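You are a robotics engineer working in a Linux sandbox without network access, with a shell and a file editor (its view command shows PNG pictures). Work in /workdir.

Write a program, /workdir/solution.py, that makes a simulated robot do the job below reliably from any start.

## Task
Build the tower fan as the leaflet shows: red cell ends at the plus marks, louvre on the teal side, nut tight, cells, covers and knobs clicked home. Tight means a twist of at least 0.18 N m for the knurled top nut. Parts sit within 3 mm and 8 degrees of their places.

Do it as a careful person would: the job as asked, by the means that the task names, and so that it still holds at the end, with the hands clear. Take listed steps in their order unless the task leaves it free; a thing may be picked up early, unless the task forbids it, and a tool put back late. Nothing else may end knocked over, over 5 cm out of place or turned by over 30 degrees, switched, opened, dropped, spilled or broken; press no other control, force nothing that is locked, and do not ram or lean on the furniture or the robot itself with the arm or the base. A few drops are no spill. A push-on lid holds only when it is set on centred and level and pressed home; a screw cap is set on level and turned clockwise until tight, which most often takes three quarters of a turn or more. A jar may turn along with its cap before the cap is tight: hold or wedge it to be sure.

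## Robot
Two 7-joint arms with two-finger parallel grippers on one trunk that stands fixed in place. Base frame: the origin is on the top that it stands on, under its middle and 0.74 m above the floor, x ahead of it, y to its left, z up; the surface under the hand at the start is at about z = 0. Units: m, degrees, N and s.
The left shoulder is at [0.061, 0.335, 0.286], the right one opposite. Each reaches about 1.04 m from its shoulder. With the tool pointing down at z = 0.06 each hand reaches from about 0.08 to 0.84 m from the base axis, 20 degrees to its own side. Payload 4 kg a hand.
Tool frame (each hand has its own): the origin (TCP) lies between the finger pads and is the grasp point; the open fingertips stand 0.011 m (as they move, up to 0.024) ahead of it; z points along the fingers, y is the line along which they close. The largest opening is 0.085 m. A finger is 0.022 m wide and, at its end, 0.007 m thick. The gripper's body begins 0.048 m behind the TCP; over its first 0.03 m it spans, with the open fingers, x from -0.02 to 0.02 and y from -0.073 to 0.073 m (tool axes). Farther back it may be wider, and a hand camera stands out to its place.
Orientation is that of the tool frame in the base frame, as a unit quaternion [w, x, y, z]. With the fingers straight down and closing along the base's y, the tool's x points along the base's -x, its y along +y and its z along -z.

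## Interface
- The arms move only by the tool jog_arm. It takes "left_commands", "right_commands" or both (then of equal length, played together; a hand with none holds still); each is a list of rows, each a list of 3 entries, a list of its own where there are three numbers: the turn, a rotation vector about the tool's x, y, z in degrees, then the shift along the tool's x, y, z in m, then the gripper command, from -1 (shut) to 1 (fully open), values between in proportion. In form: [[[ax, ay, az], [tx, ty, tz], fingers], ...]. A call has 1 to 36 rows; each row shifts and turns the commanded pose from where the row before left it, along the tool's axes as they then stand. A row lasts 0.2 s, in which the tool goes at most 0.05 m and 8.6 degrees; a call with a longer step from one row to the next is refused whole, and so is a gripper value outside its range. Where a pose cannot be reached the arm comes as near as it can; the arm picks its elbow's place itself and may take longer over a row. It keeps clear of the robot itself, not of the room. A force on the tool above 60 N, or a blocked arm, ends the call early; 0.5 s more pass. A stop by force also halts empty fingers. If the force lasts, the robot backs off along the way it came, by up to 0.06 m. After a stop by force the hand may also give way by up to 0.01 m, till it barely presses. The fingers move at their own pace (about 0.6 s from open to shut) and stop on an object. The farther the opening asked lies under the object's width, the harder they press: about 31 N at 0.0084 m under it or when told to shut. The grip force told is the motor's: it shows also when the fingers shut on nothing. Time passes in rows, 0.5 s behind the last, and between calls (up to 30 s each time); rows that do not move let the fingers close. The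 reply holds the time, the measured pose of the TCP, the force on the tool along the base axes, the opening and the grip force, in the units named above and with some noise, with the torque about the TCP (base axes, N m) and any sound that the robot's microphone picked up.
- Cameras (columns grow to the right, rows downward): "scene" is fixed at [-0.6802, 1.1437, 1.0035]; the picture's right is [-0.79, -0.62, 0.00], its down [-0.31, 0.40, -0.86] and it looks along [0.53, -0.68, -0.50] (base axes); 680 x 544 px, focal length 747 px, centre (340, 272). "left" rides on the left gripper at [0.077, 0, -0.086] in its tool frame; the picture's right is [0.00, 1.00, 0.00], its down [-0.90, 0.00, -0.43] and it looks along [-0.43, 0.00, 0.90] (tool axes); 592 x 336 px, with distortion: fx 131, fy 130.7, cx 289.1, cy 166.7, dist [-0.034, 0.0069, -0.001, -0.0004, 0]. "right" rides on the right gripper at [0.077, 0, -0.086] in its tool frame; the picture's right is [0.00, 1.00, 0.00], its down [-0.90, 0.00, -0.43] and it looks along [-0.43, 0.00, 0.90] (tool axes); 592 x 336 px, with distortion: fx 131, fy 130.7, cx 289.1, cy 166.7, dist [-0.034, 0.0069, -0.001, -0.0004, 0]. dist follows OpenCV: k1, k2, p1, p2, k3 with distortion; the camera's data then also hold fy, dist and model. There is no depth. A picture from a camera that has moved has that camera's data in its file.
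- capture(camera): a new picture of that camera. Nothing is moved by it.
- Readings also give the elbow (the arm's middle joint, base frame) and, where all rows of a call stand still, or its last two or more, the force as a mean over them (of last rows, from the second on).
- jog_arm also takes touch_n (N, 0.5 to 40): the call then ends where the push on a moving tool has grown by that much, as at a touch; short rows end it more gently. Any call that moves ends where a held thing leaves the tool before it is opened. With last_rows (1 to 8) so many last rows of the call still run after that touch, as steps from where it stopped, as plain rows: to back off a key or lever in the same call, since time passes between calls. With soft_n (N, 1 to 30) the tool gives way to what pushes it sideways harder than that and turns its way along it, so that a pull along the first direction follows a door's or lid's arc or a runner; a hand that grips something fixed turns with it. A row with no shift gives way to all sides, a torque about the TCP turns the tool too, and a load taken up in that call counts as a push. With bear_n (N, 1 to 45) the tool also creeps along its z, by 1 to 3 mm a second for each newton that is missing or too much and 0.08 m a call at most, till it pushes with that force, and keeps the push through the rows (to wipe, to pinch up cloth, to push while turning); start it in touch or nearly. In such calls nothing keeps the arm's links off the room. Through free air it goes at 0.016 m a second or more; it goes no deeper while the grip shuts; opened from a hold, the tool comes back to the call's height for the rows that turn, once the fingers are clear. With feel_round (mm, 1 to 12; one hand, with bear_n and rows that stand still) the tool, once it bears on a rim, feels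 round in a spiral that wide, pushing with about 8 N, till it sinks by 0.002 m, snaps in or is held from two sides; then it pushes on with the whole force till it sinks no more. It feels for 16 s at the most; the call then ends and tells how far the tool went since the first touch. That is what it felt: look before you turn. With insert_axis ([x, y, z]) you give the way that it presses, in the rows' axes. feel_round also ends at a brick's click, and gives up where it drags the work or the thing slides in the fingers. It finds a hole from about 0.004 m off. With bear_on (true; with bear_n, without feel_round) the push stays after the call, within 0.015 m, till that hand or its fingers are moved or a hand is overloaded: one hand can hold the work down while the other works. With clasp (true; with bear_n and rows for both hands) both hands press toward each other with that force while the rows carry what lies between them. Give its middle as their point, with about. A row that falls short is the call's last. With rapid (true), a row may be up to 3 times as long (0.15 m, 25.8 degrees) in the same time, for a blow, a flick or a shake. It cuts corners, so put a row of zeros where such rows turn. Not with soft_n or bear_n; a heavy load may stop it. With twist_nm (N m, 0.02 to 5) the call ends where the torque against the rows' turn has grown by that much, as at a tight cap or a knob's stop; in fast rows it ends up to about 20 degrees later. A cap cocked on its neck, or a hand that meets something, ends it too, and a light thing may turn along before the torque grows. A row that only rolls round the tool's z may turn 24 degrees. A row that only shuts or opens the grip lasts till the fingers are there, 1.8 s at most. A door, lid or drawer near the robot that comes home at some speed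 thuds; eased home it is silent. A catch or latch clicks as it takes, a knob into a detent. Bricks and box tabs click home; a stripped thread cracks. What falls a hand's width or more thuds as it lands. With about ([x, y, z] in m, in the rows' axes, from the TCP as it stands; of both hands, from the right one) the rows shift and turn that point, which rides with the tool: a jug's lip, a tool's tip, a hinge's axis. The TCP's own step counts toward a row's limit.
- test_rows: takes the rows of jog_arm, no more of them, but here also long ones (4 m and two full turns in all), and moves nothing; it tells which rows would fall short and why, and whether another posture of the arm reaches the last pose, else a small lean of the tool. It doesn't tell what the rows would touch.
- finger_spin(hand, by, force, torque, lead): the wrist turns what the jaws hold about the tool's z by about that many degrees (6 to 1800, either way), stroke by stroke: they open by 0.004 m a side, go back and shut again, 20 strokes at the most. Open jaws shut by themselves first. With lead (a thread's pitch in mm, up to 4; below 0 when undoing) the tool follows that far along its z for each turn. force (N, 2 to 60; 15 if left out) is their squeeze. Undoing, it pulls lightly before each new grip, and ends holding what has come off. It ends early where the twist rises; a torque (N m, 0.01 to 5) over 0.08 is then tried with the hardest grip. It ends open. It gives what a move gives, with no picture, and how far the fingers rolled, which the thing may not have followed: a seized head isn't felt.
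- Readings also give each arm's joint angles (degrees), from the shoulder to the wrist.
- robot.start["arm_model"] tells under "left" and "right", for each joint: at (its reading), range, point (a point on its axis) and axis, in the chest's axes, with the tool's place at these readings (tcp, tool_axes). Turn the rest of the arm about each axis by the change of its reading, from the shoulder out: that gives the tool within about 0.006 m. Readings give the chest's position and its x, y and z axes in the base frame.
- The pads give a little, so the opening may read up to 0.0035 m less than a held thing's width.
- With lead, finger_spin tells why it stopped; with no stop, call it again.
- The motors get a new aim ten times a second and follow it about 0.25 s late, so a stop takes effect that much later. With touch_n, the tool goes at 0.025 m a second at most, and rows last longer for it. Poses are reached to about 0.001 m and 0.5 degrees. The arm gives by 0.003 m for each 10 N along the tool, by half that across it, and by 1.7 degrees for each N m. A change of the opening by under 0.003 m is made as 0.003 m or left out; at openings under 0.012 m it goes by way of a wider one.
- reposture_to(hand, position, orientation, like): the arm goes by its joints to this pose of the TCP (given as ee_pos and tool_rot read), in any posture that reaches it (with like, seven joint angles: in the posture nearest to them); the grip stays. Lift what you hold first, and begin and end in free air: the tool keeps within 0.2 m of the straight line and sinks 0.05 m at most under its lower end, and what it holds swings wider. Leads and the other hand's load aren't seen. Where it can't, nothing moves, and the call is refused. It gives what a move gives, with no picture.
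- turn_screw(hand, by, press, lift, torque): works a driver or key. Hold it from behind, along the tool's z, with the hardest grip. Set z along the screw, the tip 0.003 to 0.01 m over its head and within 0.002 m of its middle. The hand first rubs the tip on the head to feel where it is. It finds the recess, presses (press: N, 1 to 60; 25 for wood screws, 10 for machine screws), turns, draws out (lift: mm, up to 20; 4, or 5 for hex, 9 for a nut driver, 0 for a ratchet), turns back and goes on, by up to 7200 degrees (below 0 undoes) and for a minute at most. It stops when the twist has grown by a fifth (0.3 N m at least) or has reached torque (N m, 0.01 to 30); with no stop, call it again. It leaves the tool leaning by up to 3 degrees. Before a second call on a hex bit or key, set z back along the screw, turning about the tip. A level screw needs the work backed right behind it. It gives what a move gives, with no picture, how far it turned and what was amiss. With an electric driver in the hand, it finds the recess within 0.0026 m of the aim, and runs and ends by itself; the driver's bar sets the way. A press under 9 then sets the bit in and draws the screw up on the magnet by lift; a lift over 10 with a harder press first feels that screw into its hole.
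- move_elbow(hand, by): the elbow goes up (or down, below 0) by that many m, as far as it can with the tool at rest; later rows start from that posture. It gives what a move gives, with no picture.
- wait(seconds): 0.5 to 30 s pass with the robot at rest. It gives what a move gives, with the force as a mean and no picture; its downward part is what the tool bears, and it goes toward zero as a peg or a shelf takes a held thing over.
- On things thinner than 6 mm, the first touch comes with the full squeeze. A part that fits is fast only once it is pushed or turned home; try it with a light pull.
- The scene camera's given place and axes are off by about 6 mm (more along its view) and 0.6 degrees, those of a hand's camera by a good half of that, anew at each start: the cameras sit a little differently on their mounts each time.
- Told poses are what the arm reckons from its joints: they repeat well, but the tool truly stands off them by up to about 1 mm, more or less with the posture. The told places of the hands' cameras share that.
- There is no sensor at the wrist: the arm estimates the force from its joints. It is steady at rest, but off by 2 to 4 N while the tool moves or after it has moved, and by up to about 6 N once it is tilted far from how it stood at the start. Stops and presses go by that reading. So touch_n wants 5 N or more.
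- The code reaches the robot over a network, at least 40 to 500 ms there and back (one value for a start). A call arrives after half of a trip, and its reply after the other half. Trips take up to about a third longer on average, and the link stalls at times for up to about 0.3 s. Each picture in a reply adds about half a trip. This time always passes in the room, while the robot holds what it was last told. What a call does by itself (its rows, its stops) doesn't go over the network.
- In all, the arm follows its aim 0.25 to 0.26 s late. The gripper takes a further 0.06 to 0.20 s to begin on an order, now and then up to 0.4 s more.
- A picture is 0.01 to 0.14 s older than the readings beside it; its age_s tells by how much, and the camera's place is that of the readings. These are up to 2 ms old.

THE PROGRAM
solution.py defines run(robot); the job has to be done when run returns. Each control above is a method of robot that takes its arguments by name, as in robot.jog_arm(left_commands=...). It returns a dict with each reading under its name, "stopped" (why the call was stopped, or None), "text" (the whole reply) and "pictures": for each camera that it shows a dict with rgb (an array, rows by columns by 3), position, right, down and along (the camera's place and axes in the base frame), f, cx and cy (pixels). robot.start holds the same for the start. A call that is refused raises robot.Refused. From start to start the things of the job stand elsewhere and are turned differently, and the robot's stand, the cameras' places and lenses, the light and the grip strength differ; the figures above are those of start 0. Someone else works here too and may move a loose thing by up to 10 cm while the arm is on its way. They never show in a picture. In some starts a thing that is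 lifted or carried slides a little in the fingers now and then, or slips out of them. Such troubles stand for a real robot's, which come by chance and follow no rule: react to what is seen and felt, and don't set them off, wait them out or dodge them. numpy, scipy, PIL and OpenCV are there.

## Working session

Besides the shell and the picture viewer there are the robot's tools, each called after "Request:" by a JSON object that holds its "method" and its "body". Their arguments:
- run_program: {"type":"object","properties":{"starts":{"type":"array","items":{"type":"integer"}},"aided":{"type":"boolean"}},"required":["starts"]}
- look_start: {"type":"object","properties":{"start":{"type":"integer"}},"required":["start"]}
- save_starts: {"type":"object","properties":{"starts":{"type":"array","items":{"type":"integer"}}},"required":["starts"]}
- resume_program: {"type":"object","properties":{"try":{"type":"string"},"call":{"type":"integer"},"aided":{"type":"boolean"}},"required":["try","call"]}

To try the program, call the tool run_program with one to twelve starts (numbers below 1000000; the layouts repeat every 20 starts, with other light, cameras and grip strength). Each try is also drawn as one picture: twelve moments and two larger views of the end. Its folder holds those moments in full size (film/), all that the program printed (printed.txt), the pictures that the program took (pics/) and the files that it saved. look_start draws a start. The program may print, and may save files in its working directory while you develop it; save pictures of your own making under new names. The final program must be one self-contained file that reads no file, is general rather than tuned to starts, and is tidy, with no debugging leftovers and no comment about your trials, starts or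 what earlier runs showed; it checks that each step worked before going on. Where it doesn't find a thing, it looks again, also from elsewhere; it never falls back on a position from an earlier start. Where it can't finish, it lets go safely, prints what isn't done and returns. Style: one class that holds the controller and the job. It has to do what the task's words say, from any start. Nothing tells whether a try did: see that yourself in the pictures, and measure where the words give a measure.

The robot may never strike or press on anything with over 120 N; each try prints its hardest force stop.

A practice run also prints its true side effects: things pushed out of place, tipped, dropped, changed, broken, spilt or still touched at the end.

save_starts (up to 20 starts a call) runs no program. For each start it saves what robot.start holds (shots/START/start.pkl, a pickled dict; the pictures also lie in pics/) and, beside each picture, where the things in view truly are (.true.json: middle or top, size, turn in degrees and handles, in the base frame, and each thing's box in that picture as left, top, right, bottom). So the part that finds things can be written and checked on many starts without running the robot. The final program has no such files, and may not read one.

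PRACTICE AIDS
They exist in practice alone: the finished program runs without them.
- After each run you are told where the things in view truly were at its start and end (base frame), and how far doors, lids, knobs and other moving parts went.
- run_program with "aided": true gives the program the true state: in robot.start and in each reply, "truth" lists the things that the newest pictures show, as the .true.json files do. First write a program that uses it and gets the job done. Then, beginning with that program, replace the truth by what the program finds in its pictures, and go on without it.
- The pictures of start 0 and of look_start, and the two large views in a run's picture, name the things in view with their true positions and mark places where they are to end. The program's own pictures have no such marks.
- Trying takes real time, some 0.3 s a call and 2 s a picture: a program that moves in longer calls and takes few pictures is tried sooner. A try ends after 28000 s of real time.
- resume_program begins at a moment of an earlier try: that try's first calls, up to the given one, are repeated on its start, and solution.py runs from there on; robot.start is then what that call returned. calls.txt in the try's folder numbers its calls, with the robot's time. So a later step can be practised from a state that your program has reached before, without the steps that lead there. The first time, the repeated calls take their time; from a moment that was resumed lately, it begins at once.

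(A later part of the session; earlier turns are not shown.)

Request:
{"method": "run_program", "body": {"starts": [228,229,230,231,232,233,234,235,236,237,238,239]}}

```text
start 228: the program ran to its end; ended at 1467 s after 599 calls; force stops 0; side effects: none; picture: runs/046_start228/film.png
truly, at the start (base frame, m): tower base middle [0.395, -0.262, 0.076], turned -162.0 degrees; ring motor middle [0.381, -0.069, 0.009], turned 136.0 degrees; top plate middle [0.117, -0.18, 0.011], turned -91.0 degrees; impeller drum middle [0.158, -0.051, 0.016], turned 166.0 degrees; impeller drum middle [0.374, 0.095, 0.016], turned 161.0 degrees; impeller drum middle [0.111, 0.105, 0.016], turned 80.0 degrees; grooved side middle [0.343, -0.398, 0.065], turned 84.0 degrees; grooved side middle [0.337, -0.447, 0.065], turned -96.0 degrees; slatted louvre middle [0.307, -0.526, 0.065], turned -96.0 degrees; intake mesh middle [0.354, -0.531, 0.065], turned -96.0 degrees; knurled top nut middle [0.167, -0.496, 0.01], turned -175.0 degrees; tower cell middle [0.253, -0.141, 0.009], turned 94.0 degrees; cell cover middle [0.116, 0.183, 0.011], turned 131.0 degrees; fluted knob middle [0.252, -0.596, 0.007], turned 152.0 degrees; tower cell middle [0.306, -0.109, 0.009], turned -107.0 degrees; cell cover middle [0.394, 0.232, 0.011], turned -2.0 degrees
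truly, at the end (base frame, m): tower base middle [0.377, -0.256, 0.076], turned -159.0 degrees; top plate middle [0.377, -0.255, 0.137], turned 20.0 degrees; grooved side middle [0.404, -0.245, 0.073], turned 21.0 degrees; grooved side middle [0.35, -0.266, 0.073], turned -159.0 degrees; slatted louvre middle [0.369, -0.235, 0.073], turned 21.0 degrees; intake mesh middle [0.385, -0.276, 0.073], turned 21.0 degrees; knurled top nut middle [0.377, -0.256, 0.15], turned -135.0 degrees; cell cover middle [0.361, -0.213, 0.025], turned 21.0 degrees; fluted knob middle [0.353, -0.264, 0.147], turned -162.0 degrees; cell cover middle [0.393, -0.299, 0.025], turned 21.0 degrees; fluted knob middle [0.401, -0.246, 0.147], turned 172.0 degrees; slotted block middle [0.334, -0.472, 0.012], turned -96.0 degrees; carton of louvres middle [0.593, -0.525, 0.085], turned -89.0 degrees; carton of trim rings middle [0.599, 0.555, 0.055], turned -88.0 degrees

start 229: the program ran to its end; ended at 1367 s after 569 calls; force stops 0; side effects: none; picture: runs/046_start229/film.png
truly, at the start (base frame, m): tower base middle [0.198, -0.208, 0.076], turned 67.0 degrees; ring motor middle [0.41, -0.155, 0.009], turned 159.0 degrees; top plate middle [0.221, -0.413, 0.011], turned 4.0 degrees; impeller drum middle [0.253, 0.093, 0.016], turned -1.0 degrees; impeller drum middle [0.048, 0.155, 0.016], turned -73.0 degrees; impeller drum middle [0.36, 0.27, 0.016], turned 121.0 degrees; grooved side middle [0.402, -0.336, 0.065], turned 63.0 degrees; grooved side middle [0.379, -0.381, 0.065], turned -117.0 degrees; slatted louvre middle [0.323, -0.443, 0.065], turned -117.0 degrees; intake mesh middle [0.365, -0.465, 0.065], turned -117.0 degrees; knurled top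 nut middle [0.207, -0.531, 0.01], turned -54.0 degrees; tower cell middle [0.086, -0.087, 0.009], turned 21.0 degrees; cell cover middle [0.138, 0.063, 0.011], turned -39.0 degrees; fluted knob middle [0.261, -0.574, 0.007], turned 96.0 degrees; tower cell middle [0.236, -0.04, 0.009], turned -116.0 degrees; cell cover middle [0.275, 0.179, 0.011], turned 90.0 degrees
truly, at the end (base frame, m): tower base middle [0.209, -0.208, 0.076], turned 74.0 degrees; top plate middle [0.21, -0.208, 0.137], turned 74.0 degrees; grooved side middle [0.217, -0.18, 0.073], turned 74.0 degrees; grooved side middle [0.201, -0.236, 0.073], turned -106.0 degrees; slatted louvre middle [0.231, -0.214, 0.073], turned 74.0 degrees; intake mesh middle [0.187, -0.202, 0.073], turned 74.0 degrees; knurled top nut middle [0.209, -0.208, 0.15], turned -36.0 degrees; cell cover middle [0.254, -0.221, 0.025], turned 74.0 degrees; fluted knob middle [0.217, -0.183, 0.147], turned -168.0 degrees; cell cover middle [0.165, -0.195, 0.025], turned -106.0 degrees; fluted knob middle [0.203, -0.233, 0.147], turned 82.0 degrees; slotted block middle [0.367, -0.403, 0.012], turned -117.0 degrees; carton of louvres middle [0.593, -0.525, 0.085], turned -89.0 degrees; carton of trim rings middle [0.599, 0.555, 0.055], turned -88.0 degrees

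start 230: the program ran to its end; ended at 1356 s after 559 calls; force stops 0; side effects: none; picture: runs/046_start230/film.png
truly, at the start (base frame, m): tower base middle [0.196, 0.023, 0.076], turned -28.0 degrees; ring motor middle [0.111, -0.216, 0.009], turned 176.0 degrees; top plate middle [0.214, -0.206, 0.011], turned 156.0 degrees; impeller drum middle [0.384, 0.079, 0.016], turned -66.0 degrees; impeller drum middle [0.148, 0.322, 0.016], turned -127.0 degrees; impeller drum middle [0.063, 0.224, 0.016], turned -145.0 degrees; grooved side middle [0.303, -0.307, 0.065], turned 117.0 degrees; grooved side middle [0.326, -0.351, 0.065], turned -63.0 degrees; slatted louvre middle [0.344, -0.433, 0.065], turned -63.0 degrees; intake mesh middle [0.386, -0.411, 0.065], turned -63.0 degrees; knurled top nut middle [0.051, -0.244, 0.01], turned -90.0 degrees; tower cell middle [-0.002, 0.177, 0.009], turned -64.0 degrees; cell cover middle [0.154, 0.23, 0.011], turned 111.0 degrees; fluted knob middle [0.159, -0.338, 0.007], turned -34.0 degrees; tower cell middle [0.253, 0.175, 0.009], turned -95.0 degrees; cell cover middle [0.197, 0.407, 0.011], turned 166.0 degrees
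truly, at the end (base frame, m): tower base middle [0.203, 0.024, 0.076], turned -26.0 degrees; top plate middle [0.203, 0.024, 0.137], turned 154.0 degrees; grooved side middle [0.177, 0.037, 0.073], turned 154.0 degrees; grooved side middle [0.229, 0.011, 0.073], turned -26.0 degrees; slatted louvre middle [0.193, 0.004, 0.073], turned -26.0 degrees; intake mesh middle [0.213, 0.044, 0.073], turned -26.0 degrees; knurled top nut middle [0.203, 0.024, 0.15], turned -139.0 degrees; cell cover middle [0.223, 0.065, 0.025], turned 154.0 degrees; fluted knob middle [0.226, 0.013, 0.147], turned -92.0 degrees; cell cover middle [0.183, -0.017, 0.025], turned 154.0 degrees; fluted knob middle [0.18, 0.036, 0.147], turned 83.0 degrees; carton of louvres middle [0.543, -0.375, 0.085], turned -89.0 degrees; carton of drums middle [0.543, 0.475, 0.055], turned -92.0 degrees; slotted block middle [0.337, -0.373, 0.012], turned -63.0 degrees; carton of covers middle [0.549, -0.565, 0.055], turned -88.0 degrees

start 231: the program ran to its end; ended at 1410 s after 583 calls; force stops 0; side effects: none; picture: runs/046_start231/film.png
truly, at the start (base frame, m): tower base middle [0.215, -0.206, 0.076], turned -9.0 degrees; ring motor middle [0.082, 0.202, 0.009], turned -4.0 degrees; top plate middle [0.065, -0.214, 0.011], turned 141.0 degrees; impeller drum middle [0.334, -0.187, 0.016], turned -23.0 degrees; impeller drum middle [0.111, 0.052, 0.016], turned -122.0 degrees; impeller drum middle [0.36, 0.274, 0.016], turned 104.0 degrees; grooved side middle [0.321, -0.382, 0.065], turned 81.0 degrees; grooved side middle [0.313, -0.432, 0.065], turned -99.0 degrees; slatted louvre middle [0.279, -0.508, 0.065], turned -99.0 degrees; intake mesh middle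 [0.327, -0.516, 0.065], turned -99.0 degrees; knurled top nut middle [0.213, -0.424, 0.01], turned 67.0 degrees; tower cell middle [0.164, -0.069, 0.009], turned -152.0 degrees; fluted knob middle [0.089, -0.534, 0.007], turned -125.0 degrees; tower cell middle [0.314, 0.0, 0.009], turned 134.0 degrees; cell cover middle [0.182, 0.184, 0.011], turned -67.0 degrees; fluted knob middle [0.193, -0.654, 0.007], turned 51.0 degrees
truly, at the end (base frame, m): tower base middle [0.216, -0.206, 0.076], turned -9.0 degrees; top plate middle [0.216, -0.206, 0.137], turned 171.0 degrees; grooved side middle [0.244, -0.21, 0.073], turned -9.0 degrees; grooved side middle [0.187, -0.202, 0.073], turned 171.0 degrees; slatted louvre middle [0.212, -0.229, 0.073], turned -9.0 degrees; intake mesh middle [0.219, -0.184, 0.073], turned -9.0 degrees; knurled top nut middle [0.216, -0.206, 0.15], turned 92.0 degrees; cell cover middle [0.223, -0.16, 0.025], turned 171.0 degrees; fluted knob middle [0.19, -0.202, 0.147], turned -74.0 degrees; cell cover middle [0.209, -0.251, 0.025], turned -9.0 degrees; fluted knob middle [0.242, -0.21, 0.147], turned 72.0 degrees; carton of louvres middle [0.543, -0.475, 0.085], turned -89.0 degrees; slotted block middle [0.309, -0.456, 0.012], turned -99.0 degrees; carton of trim rings middle [0.549, 0.605, 0.055], turned -88.0 degrees; carton of drums middle [0.543, 0.375, 0.055], turned -92.0 degrees; carton of covers middle [0.549, -0.665, 0.055], turned -88.0 degrees

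start 232: the program ran to its end; ended at 1824 s after 729 calls; force stops 0; side effects: none; picture: runs/046_start232/film.png
truly, at the start (base frame, m): tower base middle [0.251, 0.043, 0.076], turned 118.0 degrees; ring motor middle [0.145, 0.233, 0.009], turned 1.0 degrees; top plate middle [0.14, -0.189, 0.011], turned -96.0 degrees; impeller drum middle [0.185, 0.311, 0.016], turned 175.0 degrees; impeller drum middle [0.331, 0.51, 0.016], turned -145.0 degrees; impeller drum middle [0.029, 0.167, 0.016], turned -178.0 degrees; grooved side middle [0.314, -0.14, 0.065], turned 92.0 degrees; grooved side middle [0.316, -0.19, 0.065], turned -88.0 degrees; slatted louvre middle [0.297, -0.272, 0.065], turned -88.0 degrees; intake mesh middle [0.345, -0.27, 0.065], turned -88.0 degrees; knurled top nut middle [0.207, -0.237, 0.01], turned 22.0 degrees; tower cell middle [0.185, 0.16, 0.009], turned -27.0 degrees; cell cover middle [0.152, 0.432, 0.011], turned -156.0 degrees; fluted knob middle [0.1, -0.269, 0.007], turned -152.0 degrees; tower cell middle [0.298, 0.241, 0.009], turned -91.0 degrees; cell cover middle [0.335, 0.338, 0.011], turned -126.0 degrees
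truly, at the end (base frame, m): tower base middle [0.255, 0.039, 0.076], turned 115.0 degrees; top plate middle [0.255, 0.039, 0.137], turned 115.0 degrees; grooved side middle [0.243, 0.065, 0.073], turned 115.0 degrees; grooved side middle [0.267, 0.013, 0.073], turned -65.0 degrees; slatted louvre middle [0.276, 0.048, 0.073], turned -65.0 degrees; intake mesh middle [0.235, 0.03, 0.073], turned -65.0 degrees; knurled top nut middle [0.255, 0.039, 0.15], turned 6.0 degrees; cell cover middle [0.297, 0.058, 0.025], turned 115.0 degrees; fluted knob middle [0.266, 0.015, 0.147], turned -102.0 degrees; cell cover middle [0.214, 0.02, 0.025], turned 115.0 degrees; fluted knob middle [0.244, 0.062, 0.147], turned -138.0 degrees; carton of covers middle [0.549, -0.465, 0.055], turned -88.0 degrees; carton of drums middle [0.543, 0.575, 0.055], turned -92.0 degrees; carton of ring motors middle [0.549, 0.385, 0.07], turned -91.0 degrees; carton of louvres middle [0.543, -0.275, 0.085], turned -89.0 degrees
second knob: the knob is not in its place

start 233: the program ran to its end; ended at 1309 s after 565 calls; force stops 0; side effects: none; picture: runs/046_start233/film.png
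truly, at the start (base frame, m): tower base middle [0.25, -0.214, 0.076], turned 101.0 degrees; ring motor middle [0.182, -0.332, 0.009], turned 170.0 degrees; top plate middle [0.389, -0.289, 0.011], turned -170.0 degrees; impeller drum middle [0.404, -0.206, 0.016], turned -9.0 degrees; impeller drum middle [0.393, -0.131, 0.016], turned 162.0 degrees; impeller drum middle [0.311, 0.025, 0.016], turned 107.0 degrees; grooved side middle [0.328, -0.402, 0.065], turned 91.0 degrees; grooved side middle [0.329, -0.452, 0.065], turned -89.0 degrees; slatted louvre middle [0.309, -0.533, 0.065], turned -89.0 degrees; intake mesh middle [0.357, -0.533, 0.065], turned -89.0 degrees; knurled top nut middle [0.188, -0.507, 0.01], turned 144.0 degrees; tower cell middle [0.091, -0.062, 0.009], turned -150.0 degrees; cell cover middle [0.194, 0.036, 0.011], turned -30.0 degrees; fluted knob middle [0.119, -0.553, 0.007], turned -61.0 degrees; tower cell middle [0.312, -0.088, 0.009], turned 73.0 degrees; cell cover middle [0.342, 0.141, 0.011], turned 13.0 degrees
truly, at the end (base frame, m): tower base middle [0.25, -0.214, 0.076], turned 101.0 degrees; top plate middle [0.25, -0.214, 0.137], turned -80.0 degrees; grooved side middle [0.256, -0.242, 0.073], turned -79.0 degrees; grooved side middle [0.245, -0.185, 0.073], turned 101.0 degrees; slatted louvre middle [0.272, -0.209, 0.073], turned -79.0 degrees; intake mesh middle [0.228, -0.218, 0.073], turned 101.0 degrees; knurled top nut middle [0.25, -0.214, 0.15], turned 127.0 degrees; cell cover middle [0.296, -0.205, 0.025], turned 101.0 degrees; fluted knob middle [0.246, -0.188, 0.147], turned 84.0 degrees; cell cover middle [0.205, -0.222, 0.025], turned -79.0 degrees; fluted knob middle [0.255, -0.239, 0.147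], turned 179.0 degrees; slotted block middle [0.33, -0.477, 0.012], turned -89.0 degrees; carton of louvres middle [0.593, -0.525, 0.085], turned -89.0 degrees; carton of trim rings middle [0.599, 0.555, 0.055], turned -88.0 degrees

start 234: the program ran to its end; ended at 1780 s after 678 calls; force stops 0; side effects: none; picture: runs/046_start234/film.png
truly, at the start (base frame, m): tower base middle [0.212, -0.212, 0.076], turned 175.0 degrees; ring motor middle [0.023, 0.23, 0.009], turned 164.0 degrees; top plate middle [0.21, -0.563, 0.011], turned 27.0 degrees; impeller drum middle [0.092, 0.038, 0.016], turned 31.0 degrees; impeller drum middle [0.099, 0.127, 0.016], turned 21.0 degrees; impeller drum middle [0.346, 0.093, 0.016], turned -172.0 degrees; grooved side middle [0.205, -0.328, 0.065], turned 75.0 degrees; grooved side middle [0.192, -0.376, 0.065], turned -105.0 degrees; slatted louvre middle [0.151, -0.449, 0.065], turned -105.0 degrees; intake mesh middle [0.197, -0.461, 0.065], turned -105.0 degrees; knurled top nut middle [-0.046, -0.318, 0.01], turned -15.0 degrees; tower cell middle [-0.038, 0.093, 0.009], turned -96.0 degrees; cell cover middle [0.197, 0.025, 0.011], turned -171.0 degrees; fluted knob middle [-0.097, -0.448, 0.007], turned 11.0 degrees; tower cell middle [0.214, -0.057, 0.009], turned -167.0 degrees; cell cover middle [0.177, 0.2, 0.011], turned 159.0 degrees
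truly, at the end (base frame, m): tower base middle [0.212, -0.212, 0.076], turned 175.0 degrees; top plate middle [0.212, -0.212, 0.137], turned -6.0 degrees; grooved side middle [0.241, -0.215, 0.073], turned -5.0 degrees; grooved side middle [0.184, -0.209, 0.073], turned 174.0 degrees; intake mesh middle [0.211, -0.235, 0.073], turned -5.0 degrees; knurled top nut middle [0.212, -0.212, 0.15], turned 106.0 degrees; cell cover middle [0.217, -0.166, 0.025], turned -5.0 degrees; fluted knob middle [0.238, -0.215, 0.147], turned 126.0 degrees; cell cover middle [0.208, -0.258, 0.025], turned 175.0 degrees; fluted knob middle [0.187, -0.21, 0.147], turned 117.0 degrees; carton of louvres middle [0.493, -0.425, 0.085], turned -89.0 degrees; carton of drums middle [0.493, 0.425, 0.055], turned -92.0 degrees; carton of covers middle [0.499, -0.615, 0.055], turned -88.0 degrees; carton of trim rings middle [0.499, 0.655, 0.055], turned -88.0 degrees; slotted block middle [0.186, -0.4, 0.012], turned -105.0 degrees
second cell: the cell has left the fingers

start 235: the program ran to its end; ended at 1226 s after 539 calls; force stops 0; side effects: none; picture: runs/046_start235/film.png
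truly, at the start (base frame, m): tower base middle [0.202, -0.027, 0.076], turned -96.0 degrees; ring motor middle [0.261, 0.423, 0.009], turned -168.0 degrees; top plate middle [0.059, -0.452, 0.011], turned 85.0 degrees; impeller drum middle [0.066, 0.14, 0.016], turned -33.0 degrees; impeller drum middle [0.42, 0.093, 0.016], turned 82.0 degrees; impeller drum middle [0.342, 0.344, 0.016], turned 164.0 degrees; grooved side middle [0.313, -0.171, 0.065], turned 120.0 degrees; grooved side middle [0.337, -0.214, 0.065], turned -60.0 degrees; slatted louvre middle [0.359, -0.295, 0.065], turned -60.0 degrees; intake mesh middle [0.4, -0.272, 0.065], turned -60.0 degrees; knurled top nut middle [0.234, -0.214, 0.01], turned -102.0 degrees; tower cell middle [0.332, 0.11, 0.009], turned 8.0 degrees; cell cover middle [0.224, 0.199, 0.011], turned -18.0 degrees; fluted knob middle [0.259, -0.388, 0.007], turned 55.0 degrees; tower cell middle [0.311, 0.177, 0.009], turned -79.0 degrees; cell cover middle [0.196, 0.328, 0.011], turned -107.0 degrees
truly, at the end (base frame, m): tower base middle [0.201, -0.027, 0.076], turned -96.0 degrees; top plate middle [0.201, -0.027, 0.137], turned -95.0 degrees; grooved side middle [0.203, 0.002, 0.073], turned 84.0 degrees; grooved side middle [0.198, -0.055, 0.073], turned -95.0 degrees; slatted louvre middle [0.178, -0.024, 0.073], turned 84.0 degrees; intake mesh middle [0.223, -0.029, 0.073], turned -95.0 degrees; knurled top nut middle [0.201, -0.027, 0.15], turned -133.0 degrees; cell cover middle [0.155, -0.022, 0.025], turned 84.0 degrees; fluted knob middle [0.198, -0.053, 0.147], turned 154.0 degrees; cell cover middle [0.247, -0.031, 0.025], turned 85.0 degrees; fluted knob middle [0.203, -0.001, 0.147], turned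 -46.0 degrees; carton of drums middle [0.593, 0.525, 0.055], turned -92.0 degrees; carton of covers middle [0.599, -0.515, 0.055], turned -88.0 degrees; carton of louvres middle [0.593, -0.325, 0.085], turned -89.0 degrees

start 236: the program ran to its end; ended at 1482 s after 671 calls; force stops 0; side effects: none; picture: runs/046_start236/film.png
truly, at the start (base frame, m): tower base middle [0.19, -0.077, 0.076], turned 86.0 degrees; ring motor middle [0.342, 0.161, 0.009], turned -9.0 degrees; top plate middle [0.347, -0.214, 0.011], turned 72.0 degrees; impeller drum middle [0.19, 0.056, 0.016], turned 38.0 degrees; impeller drum middle [0.367, 0.066, 0.016], turned -89.0 degrees; impeller drum middle [0.085, 0.147, 0.016], turned 177.0 degrees; grooved side middle [0.383, -0.336, 0.065], turned 68.0 degrees; grooved side middle [0.364, -0.383, 0.065], turned -112.0 degrees; slatted louvre middle [0.313, -0.449, 0.065], turned -112.0 degrees; intake mesh middle [0.358, -0.468, 0.065], turned -112.0 degrees; knurled top nut middle [-0.031, -0.326, 0.01], turned -33.0 degrees; tower cell middle [0.198, 0.131, 0.009], turned -15.0 degrees; cell cover middle [0.201, 0.208, 0.011], turned 121.0 degrees; fluted knob middle [0.137, -0.33, 0.007], turned -130.0 degrees; tower cell middle [0.315, -0.019, 0.009], turned 103.0 degrees; cell cover middle [0.371, 0.291, 0.011], turned -97.0 degrees
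truly, at the end (base frame, m): tower base middle [0.192, -0.076, 0.076], turned 85.0 degrees; top plate middle [0.192, -0.076, 0.137], turned 85.0 degrees; grooved side middle [0.195, -0.047, 0.073], turned 85.0 degrees; grooved side middle [0.19, -0.105, 0.073], turned -96.0 degrees; slatted louvre middle [0.214, -0.079, 0.073], turned -95.0 degrees; intake mesh middle [0.17, -0.074, 0.073], turned -95.0 degrees; knurled top nut middle [0.192, -0.076, 0.15], turned 26.0 degrees; cell cover middle [0.238, -0.081, 0.025], turned -95.0 degrees; fluted knob middle [0.189, -0.102, 0.147], turned 121.0 degrees; cell cover middle [0.146, -0.072, 0.025], turned 85.0 degrees; fluted knob middle [0.194, -0.05, 0.147], turned 24.0 degrees; slotted block middle [0.354, -0.406, 0.012], turned -112.0 degrees; carton of louvres middle [0.593, -0.425, 0.085], turned -89.0 degrees; carton of drums middle [0.593, 0.425, 0.055], turned -92.0 degrees
second cell: the cell has left the fingers

start 237: the program ran to its end; ended at 1415 s after 556 calls; force stops 0; side effects: none; picture: runs/046_start237/film.png
truly, at the start (base frame, m): tower base middle [0.378, -0.202, 0.076], turned -17.0 degrees; ring motor middle [0.264, -0.091, 0.009], turned 166.0 degrees; top plate middle [0.382, -0.52, 0.011], turned 32.0 degrees; impeller drum middle [0.219, 0.168, 0.016], turned 43.0 degrees; impeller drum middle [0.351, 0.019, 0.016], turned -164.0 degrees; impeller drum middle [0.129, -0.024, 0.016], turned -151.0 degrees; grooved side middle [0.275, -0.428, 0.065], turned 85.0 degrees; grooved side middle [0.27, -0.478, 0.065], turned -95.0 degrees; slatted louvre middle [0.242, -0.556, 0.065], turned -95.0 degrees; intake mesh middle [0.289, -0.561, 0.065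], turned -95.0 degrees; knurled top nut middle [0.132, -0.469, 0.01], turned -17.0 degrees; tower cell middle [0.203, -0.217, 0.009], turned -42.0 degrees; cell cover middle [0.122, 0.128, 0.011], turned -72.0 degrees; fluted knob middle [0.077, -0.449, 0.007], turned -66.0 degrees; tower cell middle [0.206, 0.002, 0.009], turned -60.0 degrees; cell cover middle [0.282, 0.092, 0.011], turned 91.0 degrees
truly, at the end (base frame, m): tower base middle [0.372, -0.204, 0.076], turned -22.0 degrees; top plate middle [0.371, -0.204, 0.137], turned 158.0 degrees; grooved side middle [0.345, -0.193, 0.073], turned 158.0 degrees; grooved side middle [0.398, -0.215, 0.073], turned -22.0 degrees; slatted louvre middle [0.363, -0.225, 0.073], turned -22.0 degrees; intake mesh middle [0.38, -0.183, 0.073], turned -22.0 degrees; knurled top nut middle [0.372, -0.204, 0.15], turned 8.0 degrees; cell cover middle [0.389, -0.161, 0.025], turned 158.0 degrees; fluted knob middle [0.347, -0.194, 0.147], turned -12.0 degrees; cell cover middle [0.354, -0.247, 0.025], turned -22.0 degrees; fluted knob middle [0.395, -0.214, 0.147], turned -12.0 degrees; slotted block middle [0.268, -0.502, 0.012], turned -95.0 degrees; carton of louvres middle [0.593, -0.525, 0.085], turned -89.0 degrees; carton of trim rings middle [0.599, 0.555, 0.055], turned -88.0 degrees

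start 238: the program ran to its end; ended at 1457 s after 556 calls; force stops 0; side effects: none; picture: runs/046_start238/film.png
truly, at the start (base frame, m): tower base middle [0.205, -0.132, 0.076], turned 73.0 degrees; ring motor middle [0.347, 0.386, 0.009], turned -77.0 degrees; top plate middle [0.373, -0.151, 0.011], turned -40.0 degrees; impeller drum middle [0.434, 0.135, 0.016], turned 135.0 degrees; impeller drum middle [0.246, 0.262, 0.016], turned -176.0 degrees; impeller drum middle [0.393, 0.041, 0.016], turned -81.0 degrees; grooved side middle [0.418, -0.302, 0.065], turned 87.0 degrees; grooved side middle [0.415, -0.352, 0.065], turned -93.0 degrees; slatted louvre middle [0.389, -0.432, 0.065], turned -93.0 degrees; intake mesh middle [0.437, -0.435, 0.065], turned -93.0 degrees; knurled top nut middle [0.286, -0.309, 0.01], turned 67.0 degrees; tower cell middle [0.173, 0.173, 0.009], turned 12.0 degrees; cell cover middle [0.14, 0.268, 0.011], turned -75.0 degrees; fluted knob middle [0.149, -0.334, 0.007], turned 31.0 degrees; tower cell middle [0.304, 0.105, 0.009], turned -82.0 degrees; cell cover middle [0.354, 0.205, 0.011], turned -120.0 degrees
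truly, at the end (base frame, m): tower base middle [0.206, -0.131, 0.076], turned 73.0 degrees; top plate middle [0.206, -0.131, 0.137], turned -107.0 degrees; grooved side middle [0.215, -0.103, 0.073], turned 73.0 degrees; grooved side middle [0.198, -0.159, 0.073], turned -107.0 degrees; slatted louvre middle [0.228, -0.137, 0.073], turned -107.0 degrees; knurled top nut middle [0.206, -0.131, 0.15], turned 18.0 degrees; cell cover middle [0.162, -0.118, 0.025], turned 73.0 degrees; fluted knob middle [0.214, -0.107, 0.147], turned -106.0 degrees; cell cover middle [0.25, -0.144, 0.025], turned 73.0 degrees; fluted knob middle [0.199, -0.156, 0.147], turned 59.0 degrees; carton of louvres middle [0.593, -0.425, 0.085], turned -89.0 degrees; slotted block middle [0.414, -0.377, 0.012], turned -93.0 degrees; carton of drums middle [0.593, 0.425, 0.055], turned -92.0 degrees

start 239: the program ran to its end; ended at 1575 s after 648 calls; force stops 0; side effects: none; picture: runs/046_start239/film.png
truly, at the start (base frame, m): tower base middle [0.25, -0.161, 0.076], turned -1.0 degrees; ring motor middle [0.385, -0.048, 0.009], turned 99.0 degrees; top plate middle [0.226, -0.314, 0.011], turned 94.0 degrees; impeller drum middle [0.347, 0.17, 0.016], turned -169.0 degrees; impeller drum middle [0.418, 0.135, 0.016], turned 54.0 degrees; impeller drum middle [0.382, 0.25, 0.016], turned 9.0 degrees; grooved side middle [0.385, -0.353, 0.065], turned 102.0 degrees; grooved side middle [0.396, -0.402, 0.065], turned -78.0 degrees; slatted louvre middle [0.392, -0.486, 0.065], turned -78.0 degrees; intake mesh middle [0.439, -0.476, 0.065], turned -78.0 degrees; knurled top nut middle [0.174, -0.44, 0.01], turned 60.0 degrees; tower cell middle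 [0.113, -0.005, 0.009], turned 21.0 degrees; cell cover middle [0.148, 0.143, 0.011], turned -7.0 degrees; tower cell middle [0.314, 0.026, 0.009], turned 23.0 degrees; cell cover middle [0.231, 0.159, 0.011], turned -108.0 degrees; fluted knob middle [0.319, -0.495, 0.007], turned -76.0 degrees
truly, at the end (base frame, m): tower base middle [0.25, -0.161, 0.076], turned -1.0 degrees; top plate middle [0.25, -0.161, 0.137], turned 179.0 degrees; grooved side middle [0.221, -0.16, 0.073], turned 179.0 degrees; grooved side middle [0.279, -0.161, 0.073], turned -1.0 degrees; slatted louvre middle [0.25, -0.183, 0.073], turned -1.0 degrees; knurled top nut middle [0.25, -0.161, 0.15], turned 69.0 degrees; cell cover middle [0.249, -0.207, 0.025], turned -1.0 degrees; fluted knob middle [0.224, -0.16, 0.147], turned -8.0 degrees; cell cover middle [0.251, -0.115, 0.025], turned -1.0 degrees; fluted knob middle [0.276, -0.161, 0.147], turned -32.0 degrees; slotted block middle [0.401, -0.426, 0.012], turned -78.0 degrees; carton of louvres middle [0.593, -0.425, 0.085], turned -89.0 degrees; carton of drums middle [0.593, 0.425, 0.055], turned -92.0 degrees
nut: the nut is not where it was
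```

```bash
cd /workdir && cmp solution.py final_v11.py && echo same && wc -l solution.py && cat vf.py && ls -d */ | head -50
```

```text
same
2231 solution.py
# vf.py RUNPREFIX x,y,yaw ... : the program's own pictures of both cells in the base, and of the bare stack
exec(open('/workdir/off.py').read())
import json
A,B=[],[]
for run,b in zip(sorted(glob.glob('runs/'+sys.argv[1]+'*')),sys.argv[2:]):
    x,y,yaw=eval(b); base=standing(x,y,0,yaw); bc=bs=(-1,None)
    for f in sorted(glob.glob(run+'/pics/*.json')):
        if 'scene' in f or 'true' in f: continue
        j=json.load(open(f)); v=SimpleNamespace(pose=frame(j['position'],np.column_stack([j[k] for k in ('right','down','along')])),lens=(j['f'],j['fy'],j['cx'],j['cy'],*j['dist']))
        im=np.array(Image.open(f[:-4]+'png').convert('RGB')); g=im.astype(float)
        green=(g[...,1]>1.25*g[...,0])&(g[...,1]>1.25*g[...,2]); blue=(g[...,2]>1.45*g[...,0])&(g[...,2]>1.15*g[...,1])
        def share(m,P):
            q=project(v,apply(base,np.array(P)*MM)).round().astype(int); ok=(q>=0).all(1)&(q<(592,336)).all(1)
            return m[q[ok,1],q[ok,0]].sum()/len(q)
        c=project(v,apply(base,[[0,0,.02],[0,0,.07]])); r=np.linalg.norm(v.pose[:3,3]-base[:3,3])
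        s=min(share(green,[(a,46*k+d,27) for a in range(-25,20,5) for d in (-4,0,4)]) for k in (-1,1))-.002*np.linalg.norm(c[0]-(296,130))
        if s>bc[0]: bc=(s,im,c[0],r)
        s=share(blue,[(a,d,z) for z in range(40,128,8) for a in (-6,6) for d in (-6,6)])+.8*np.linalg.norm((v.pose[:3,3]-base[:3,3])[:2])/r-.001*np.linalg.norm(c[1]-(296,130))-r
        if s>bs[0]: bs=(s,im,c[1],r)
    for L,b in ((A,bc),(B,bs)):
        n=int(30/b[3]); c=cv2.resize(cv2.getRectSubPix(b[1],(n,n),tuple(map(float,b[2]))),(280,280),interpolation=cv2.INTER_CUBIC)
        cv2.putText(c,run[-3:],(5,25),0,.8,(255,255,0),2); L.append(c)
tile(A+B,6,'v/a.png')
__pycache__/
pics/
runs/
shots/
src/
src_v1/
src_v10/
src_v11/
src_v2/
src_v3/
src_v4/
src_v5/
src_v6/
src_v7/
src_v8/
src_v9/
start0/
tails/
v/
```

```bash
cd /workdir && export OMP_NUM_THREADS=1 OPENBLAS_NUM_THREADS=1 && ls runs | grep ^046 && python vf.py 046 0.377,-0.256,-161 0.198,-0.208,67 0.196,0.023,-28 0.215,-0.206,-9 0.251,0.043,118 0.25,-0.214,101 0.212,-0.212,175 0.202,-0.027,-96 0.19,-0.077,86 0.378,-0.202,-17 0.205,-0.132,73 0.25,-0.161,-1 && for r in runs/046*; do echo == $r; cat $r/printed.txt | head -20; done
```

```text
046_start228
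046_start229
046_start230
046_start231
046_start232
046_start233
046_start234
046_start235
046_start236
046_start237
046_start238
046_start239
== runs/046_start228
== runs/046_start229
== runs/046_start230
== runs/046_start231
== runs/046_start232
second knob: the knob is not in its place
== runs/046_start233
== runs/046_start234
second cell: the cell has left the fingers
== runs/046_start235
== runs/046_start236
second cell: the cell has left the fingers
== runs/046_start237
== runs/046_start238
== runs/046_start239
nut: the nut is not where it was
```

View /workdir/v/a.png

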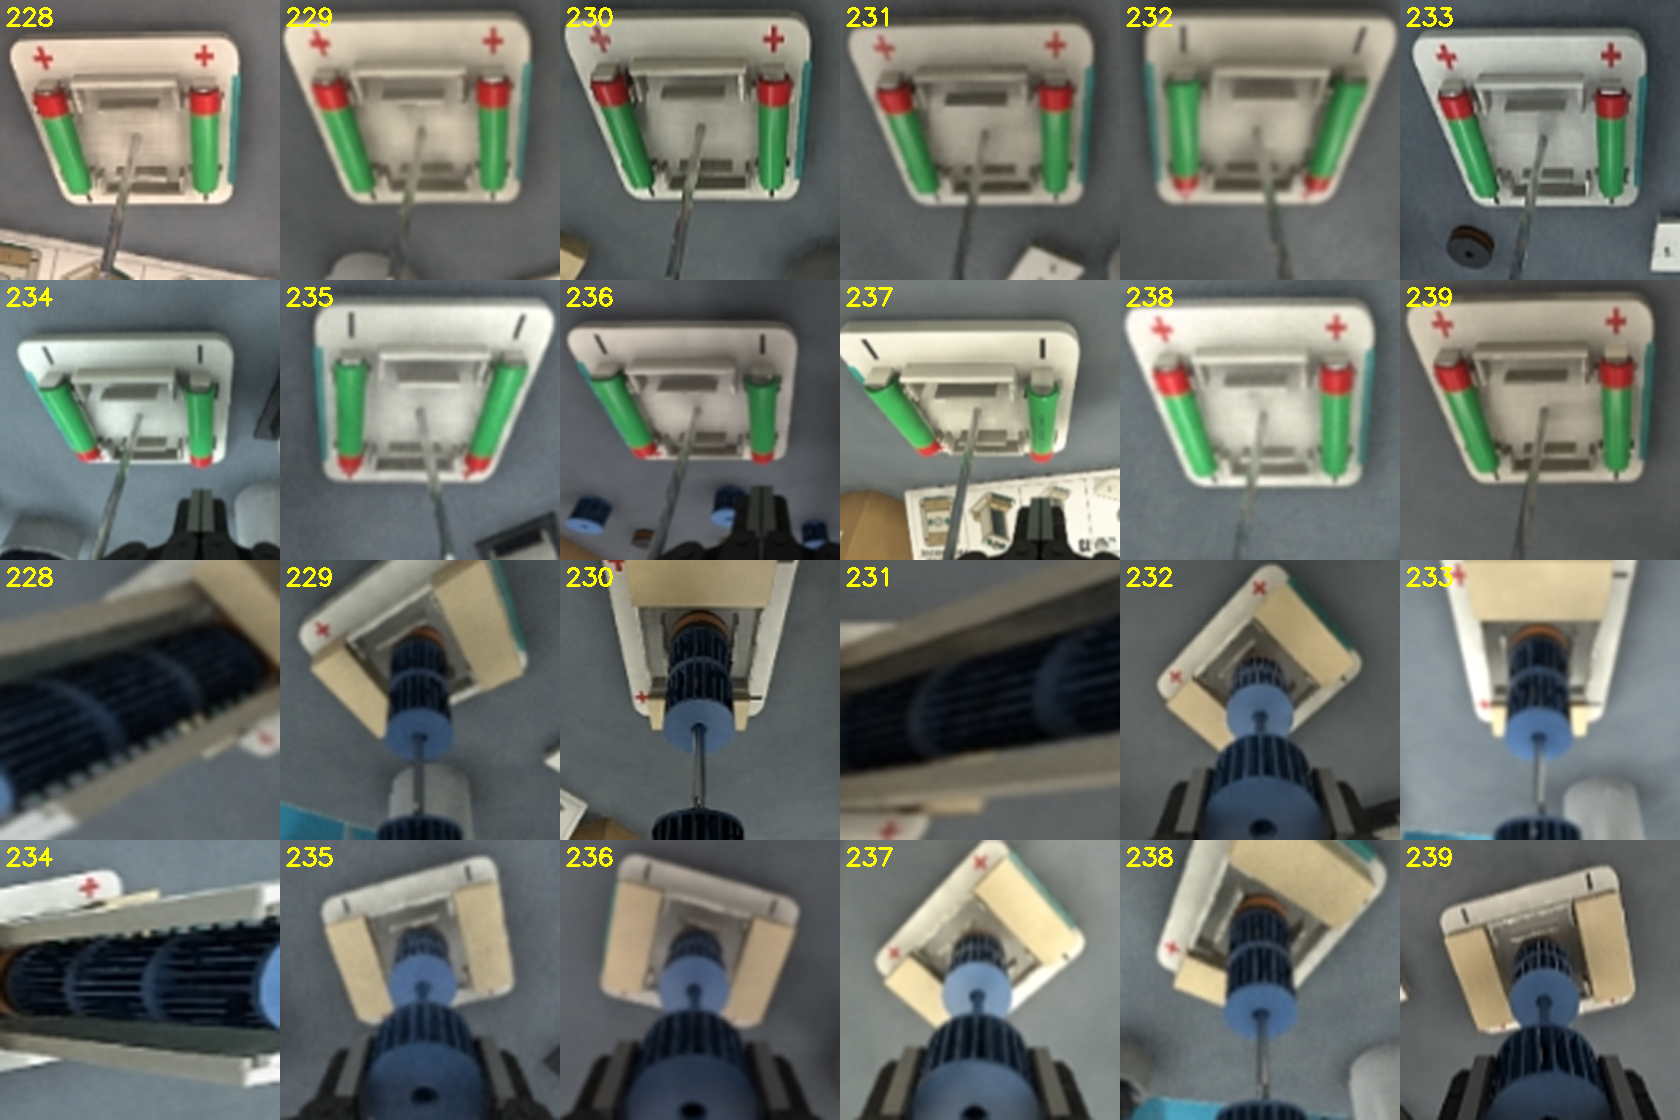

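```bash
cd /workdir && ls runs/046_start232 && tail -45 runs/046_start232/calls.txt | cut -c1-260; grep -n "is not in its place\|is not where it was" solution.py
```

```text
calls.txt
film
film.png
pics
printed.txt
solution.py
685 1714.6 s jog_arm
686 1714.9 s capture
687 1716.8 s jog_arm
688 1729.3 s reposture_to
689 1730.3 s jog_arm
690 1730.7 s capture
691 1732.4 s jog_arm
692 1736.2 s jog_arm
693 1755.3 s jog_arm
694 1759.5 s jog_arm
695 1761.3 s jog_arm
696 1764.0 s jog_arm
697 1766.0 s jog_arm
698 1767.8 s jog_arm
699 1768.1 s capture
700 1769.7 s jog_arm
701 1772.5 s jog_arm
702 1773.9 s jog_arm
703 1775.5 s jog_arm
704 1777.2 s jog_arm
705 1779.0 s jog_arm
706 1780.7 s jog_arm
707 1782.1 s jog_arm
708 1782.4 s capture
709 1784.0 s jog_arm
710 1786.5 s jog_arm
711 1786.8 s capture
712 1788.8 s jog_arm
713 1790.2 s jog_arm
714 1791.8 s jog_arm
715 1793.2 s jog_arm
716 1794.7 s jog_arm
717 1796.1 s jog_arm
718 1797.8 s jog_arm
719 1801.5 s jog_arm
720 1803.3 s jog_arm
721 1803.6 s capture
722 1805.2 s jog_arm
723 1806.3 s jog_arm
724 1811.9 s jog_arm
725 1813.3 s jog_arm
726 1814.7 s jog_arm
727 1816.3 s jog_arm
728 1818.3 s jog_arm
729 1823.5 s reposture_to
1743:            raise Setback(f"the {host.kind} is not where it was")
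1762:        raise self.lost(part, "is not where it was")
2106:                raise self.lost(part, "is not in its place")
```

```bash
cd /workdir && tail -90 runs/046_start239/calls.txt | cut -c1-200
```

```text
559 1234.8 s jog_arm
560 1236.2 s jog_arm
561 1237.6 s jog_arm
562 1240.6 s reposture_to
563 1242.6 s jog_arm
564 1242.8 s capture
565 1244.4 s jog_arm
566 1247.2 s jog_arm
567 1279.1 s finger_spin
568 1280.2 s jog_arm
569 1311.8 s finger_spin
570 1313.0 s jog_arm
571 1344.8 s finger_spin
572 1346.0 s jog_arm
573 1377.6 s finger_spin
574 1378.8 s jog_arm
575 1418.2 s finger_spin
576 1419.3 s jog_arm
577 1434.2 s finger_spin
578 1435.3 s jog_arm
579 1447.1 s finger_spin
580 1448.4 s jog_arm
581 1451.6 s jog_arm
582 1455.8 s jog_arm
583 1457.5 s jog_arm
584 1459.9 s jog_arm
585 1461.6 s jog_arm
586 1461.9 s capture
587 1463.6 s jog_arm
588 1466.3 s jog_arm
589 1467.9 s jog_arm
590 1469.5 s jog_arm
591 1471.1 s jog_arm
592 1472.7 s jog_arm
593 1475.5 s jog_arm
594 1477.6 s jog_arm
595 1477.9 s capture
596 1479.5 s jog_arm
597 1481.9 s jog_arm
598 1482.2 s capture
599 1483.9 s jog_arm
600 1485.3 s jog_arm
601 1486.9 s jog_arm
602 1488.3 s jog_arm
603 1489.6 s jog_arm
604 1491.0 s jog_arm
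605 1492.6 s jog_arm
606 1496.2 s jog_arm
607 1498.0 s jog_arm
608 1498.3 s capture
609 1499.8 s jog_arm
610 1500.7 s jog_arm
611 1506.1 s jog_arm
612 1507.6 s jog_arm
613 1509.0 s jog_arm
614 1514.4 s jog_arm
615 1516.5 s reposture_to
616 1518.3 s jog_arm
617 1518.6 s capture
618 1520.1 s jog_arm
619 1522.9 s jog_arm
620 1524.3 s jog_arm
621 1525.7 s jog_arm
622 1527.2 s jog_arm
623 1529.5 s jog_arm
624 1531.8 s jog_arm
625 1534.9 s reposture_to
626 1536.2 s jog_arm
627 1536.5 s capture
628 1538.1 s jog_arm
629 1540.5 s jog_arm
630 1540.8 s capture
631 1542.6 s jog_arm
632 1544.0 s jog_arm
633 1545.6 s jog_arm
634 1547.0 s jog_arm
635 1548.3 s jog_arm
636 1549.7 s jog_arm
637 1551.3 s jog_arm
638 1554.9 s jog_arm
639 1556.7 s jog_arm
640 1557.0 s capture
641 1558.6 s jog_arm
642 1559.6 s jog_arm
643 1564.9 s jog_arm
644 1566.5 s jog_arm
645 1567.6 s jog_arm
646 1568.8 s jog_arm
647 1570.4 s jog_arm
648 1574.6 s jog_arm
```

```bash
cd /workdir && sed -n 2055,2135p solution.py; sed -n 1730,1765p solution.py; ls runs/046_start232/pics | grep png | tail -22; ls runs/046_start239/pics | grep png | tail -30
```

```text
        """Lowers the part into its guides. If it meets a rim, it feels for them or is tried a little to one side."""
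        hold, hand = self.held, self.held.hand
        start, self.clicked = self.aim[hand] @ hold.in_hand, False
        for offset in itertools.islice(self.pecks, len(PECKS)):
            over = shifted(start, self.base.pose[:3, 0] * offset * MM) @ inverse(hold.in_hand)
            self.move(hand, over, rest=2)
            unloaded = self.force(hand)[2]
            if not self.sink(step) and step.kind != "cell":
                self.jog(hand, rest=2, bear_n=12, feel_round=4, insert_axis=(-self.aim[hand][2, :3]).tolist())
                self.sink(step)
            if self.is_inside(step) or step.kind == "nut" and self.force_if_drawn(hand) < unloaded - 5:
                return
            self.move(hand, raised(self.aim[hand], over[2, 3] - self.aim[hand][2, 3]), rest=2)
            if not self.check_hold(self.look(hand)):
                raise Setback(f"the {step.name} has tipped in the fingers")
        raise Setback(f"the {step.name} does not go in")

    def force_if_drawn(self, hand):
        """The upward force on a hand that is drawn up a little for a moment; it tells if a thread has caught."""
        start = self.aim[hand]
        self.jog(hand, raised(start, 4 * MM), rest=3)
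        force = self.force(hand)[2]
        self.jog(hand, start, rest=1)
        return force

    def sink(self, step):
        """Lowers the part in hand toward its seat till it meets something. Whether it is then inside its guides."""
        force, pace = {"cell": (5.5, 0.001), "knob": (FIRM, 0.004)}.get(step.kind, (8, 0.004))
        self.lower((self.base.pose @ step.seat)[2, 3] + step.release + MM, force, pace)
        return self.is_inside(step)

    def is_inside(self, step):
        return self.clicked or self.load_pose()[2, 3] < (self.base.pose @ step.seat)[2, 3] + step.slack

    def press(self, part, force):
        """Presses on a part in its seat with the shut fingers. Gives how far over its place it then sits."""
        poses, costs = presses(part.step)
        hand, path = self.approach(part, [way_down(at) for at in self.base.pose @ poses], costs, 0)
        self.move(hand, raised(path[-1], max(part.step.slack, 0.03)))
        self.jog(hand, raised(path[-1], -force * GIVE - 5 * MM), touch_n=force, pace=0.002)
        excess = self.tool(hand)[2, 3] - path[-1][2, 3]
        self.move(hand, path[1], pace=0.015)
        self.move(hand, path[0])
        return excess

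    def press_home(self, part):
        """Presses a part till it clicks, or till it is down if it has no catch."""
        step = part.step
        for force in (step.push, min(step.push + 10, HARDEST)):
            excess = self.press(part, force)
            if excess < -3.5 * MM:
                raise self.lost(part, "is not in its place")
            if self.clicked if step.push == CLICK else excess < 2.5 * MM:
                return
        self.jammed = not self.jammed
        if self.jammed:
            raise self.lost(part, "does not go home")
        self.seat(part, raised(step.seat, excess))
        raise Setback(f"the {step.name} has to come out again")

    def twist(self, hand, by, torque):
        """Turns the nut on, and gives the twist that it has met."""
        self.jaws[hand] = loosened(KINDS["nut"].grips[0].width)
        text = self.order("finger_spin", hand=hand, by=by, force=20, torque=torque, lead=1.0)["text"]
        self.aim[hand] = self.tool(hand)
        slipping = re.search(r"at about ([\d.]+) N m", text)
        return torque if "rose to the torque" in text else float(slipping[1]) if slipping else 0.0

    def tighten(self, nut):
        """Runs the nut down its thread, then tightens it till it has twice met the twist that it needs."""
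        grip = KINDS["nut"].grips[0]
        paths = [way_down(raised(nut.pose, 2.5 * MM) @ turn @ grip.pose) for turn in ROUND]
        hand, path = self.approach(nut, paths, 0, loosened(grip.width))
        twists = []
        for _ in range(20):
            spot = frame(path[-1][:3, 3], pointing_down(yaw_of(self.aim[hand])))
            if not self.jog(hand, spot, touch_n=15, rest=1):
                raise self.lost(nut, "does not sit on its thread")
            twists.append(self.twist(hand, 120, NUT_TORQUE) if any(twists) else self.twist(hand, 360, NUT_TORQUE_LIGHT))
            if self.opening(hand) < grip.width / 2:
                raise self.lost(nut, "is not on the rod")

        def fit_near(pose, spread):
            pose = standing(*pose[:2, 3], 0, yaw_of(pose))
            return fit_shape([view], solids, pose, spread, others + posed(pose, KINDS[host.kind].extras))

        fit = fit_near(before, HOST_SPREAD)
        if fit.support < 0.55:
            rough = [fit_near(before @ standing(0, 0, 0, yaw), SHIFTED_SPREAD) for yaw in range(-24, 25, 12)]
            best = max((fit_near(guess.pose, HOST_SPREAD) for guess in rough), key=lambda f: f.evidence)
            fit = best if best.support > 0.5 and best.evidence > fit.evidence + 0.08 else fit
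        if fit.support > 0.4:
            self.note(host, fit.pose)
        elif not self.spot(host, [view], 0.13):
            raise Setback(f"the {host.kind} is not where it was")
        length, angle = gap(before, host.pose)
        return length < 8 * MM and angle < 8

    def aim_at(self, part, view):
        """Finds a part under the hand."""
        if part.host:
            self.check_host(part.host, view)
        if part.step:
            if part.kind != "side" or shows_at(view, KINDS[part.kind].solids, part.pose, self.others(part)):
                return
        elif part.host or part.askew:
            spread = RACKED_SPREAD if part.host and part.host is not self.base else ASKEW_SPREAD
            fit = fit_shape([view], KINDS[part.kind].solids, part.pose, spread, self.others(part))
            if fit.support > (0.2 if part.askew else DOUBTFUL):
                part.pose = fit.pose
                return
        elif self.spot(part, [view], 0.13):
            return
        raise self.lost(part, "is not where it was")

    # ------------------------------------------------------------ choosing grips and places

641_right.png
644_right.png
648_right.png
652_right.png
657_right.png
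662_right.png
665_right.png
673_left.png
678_left.png
685_left.png
690_left.png
696_left.png
705_right.png
729_right.png
733_right.png
738_right.png
742_right.png
746_right.png
756_left.png
765_left.png
768_left.png
778_left.png
515_left.png
518_left.png
521_left.png
526_left.png
529_left.png
533_left.png
537_right.png
540_right.png
544_right.png
547_right.png
551_right.png
555_right.png
559_right.png
566_right.png
570_right.png
574_right.png
583_left.png
587_left.png
593_left.png
602_left.png
605_left.png
615_left.png
640_right.png
649_right.png
652_right.png
662_right.png
671_right.png
682_right.png
685_right.png
695_right.png
```

```bash
cd /workdir && export OMP_NUM_THREADS=1 && python - <<'E'
import cv2,glob,numpy as np
def sheet(run,names,out):
    ims=[]
    for n in names:
        im=cv2.imread(f'runs/{run}/pics/{n}.png'); cv2.putText(im,n,(5,25),0,.8,(0,255,255),2); ims.append(im)
    while len(ims)%3: ims.append(ims[0]*0)
    cv2.imwrite(out,np.vstack([np.hstack(ims[i:i+3]) for i in range(0,len(ims),3)]))
sheet('046_start232','662_right 665_right 673_left 678_left 685_left 690_left 696_left 705_right 729_right 733_right 738_right 742_right 746_right 756_left 765_left'.split(),'v/a.png')
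sheet('046_start239','533_left 537_right 540_right 544_right 547_right 551_right 555_right 559_right 566_right 570_right 574_right 583_left 587_left 593_left 602_left'.split(),'v/b.png')
E
```

```text
(no output)
```

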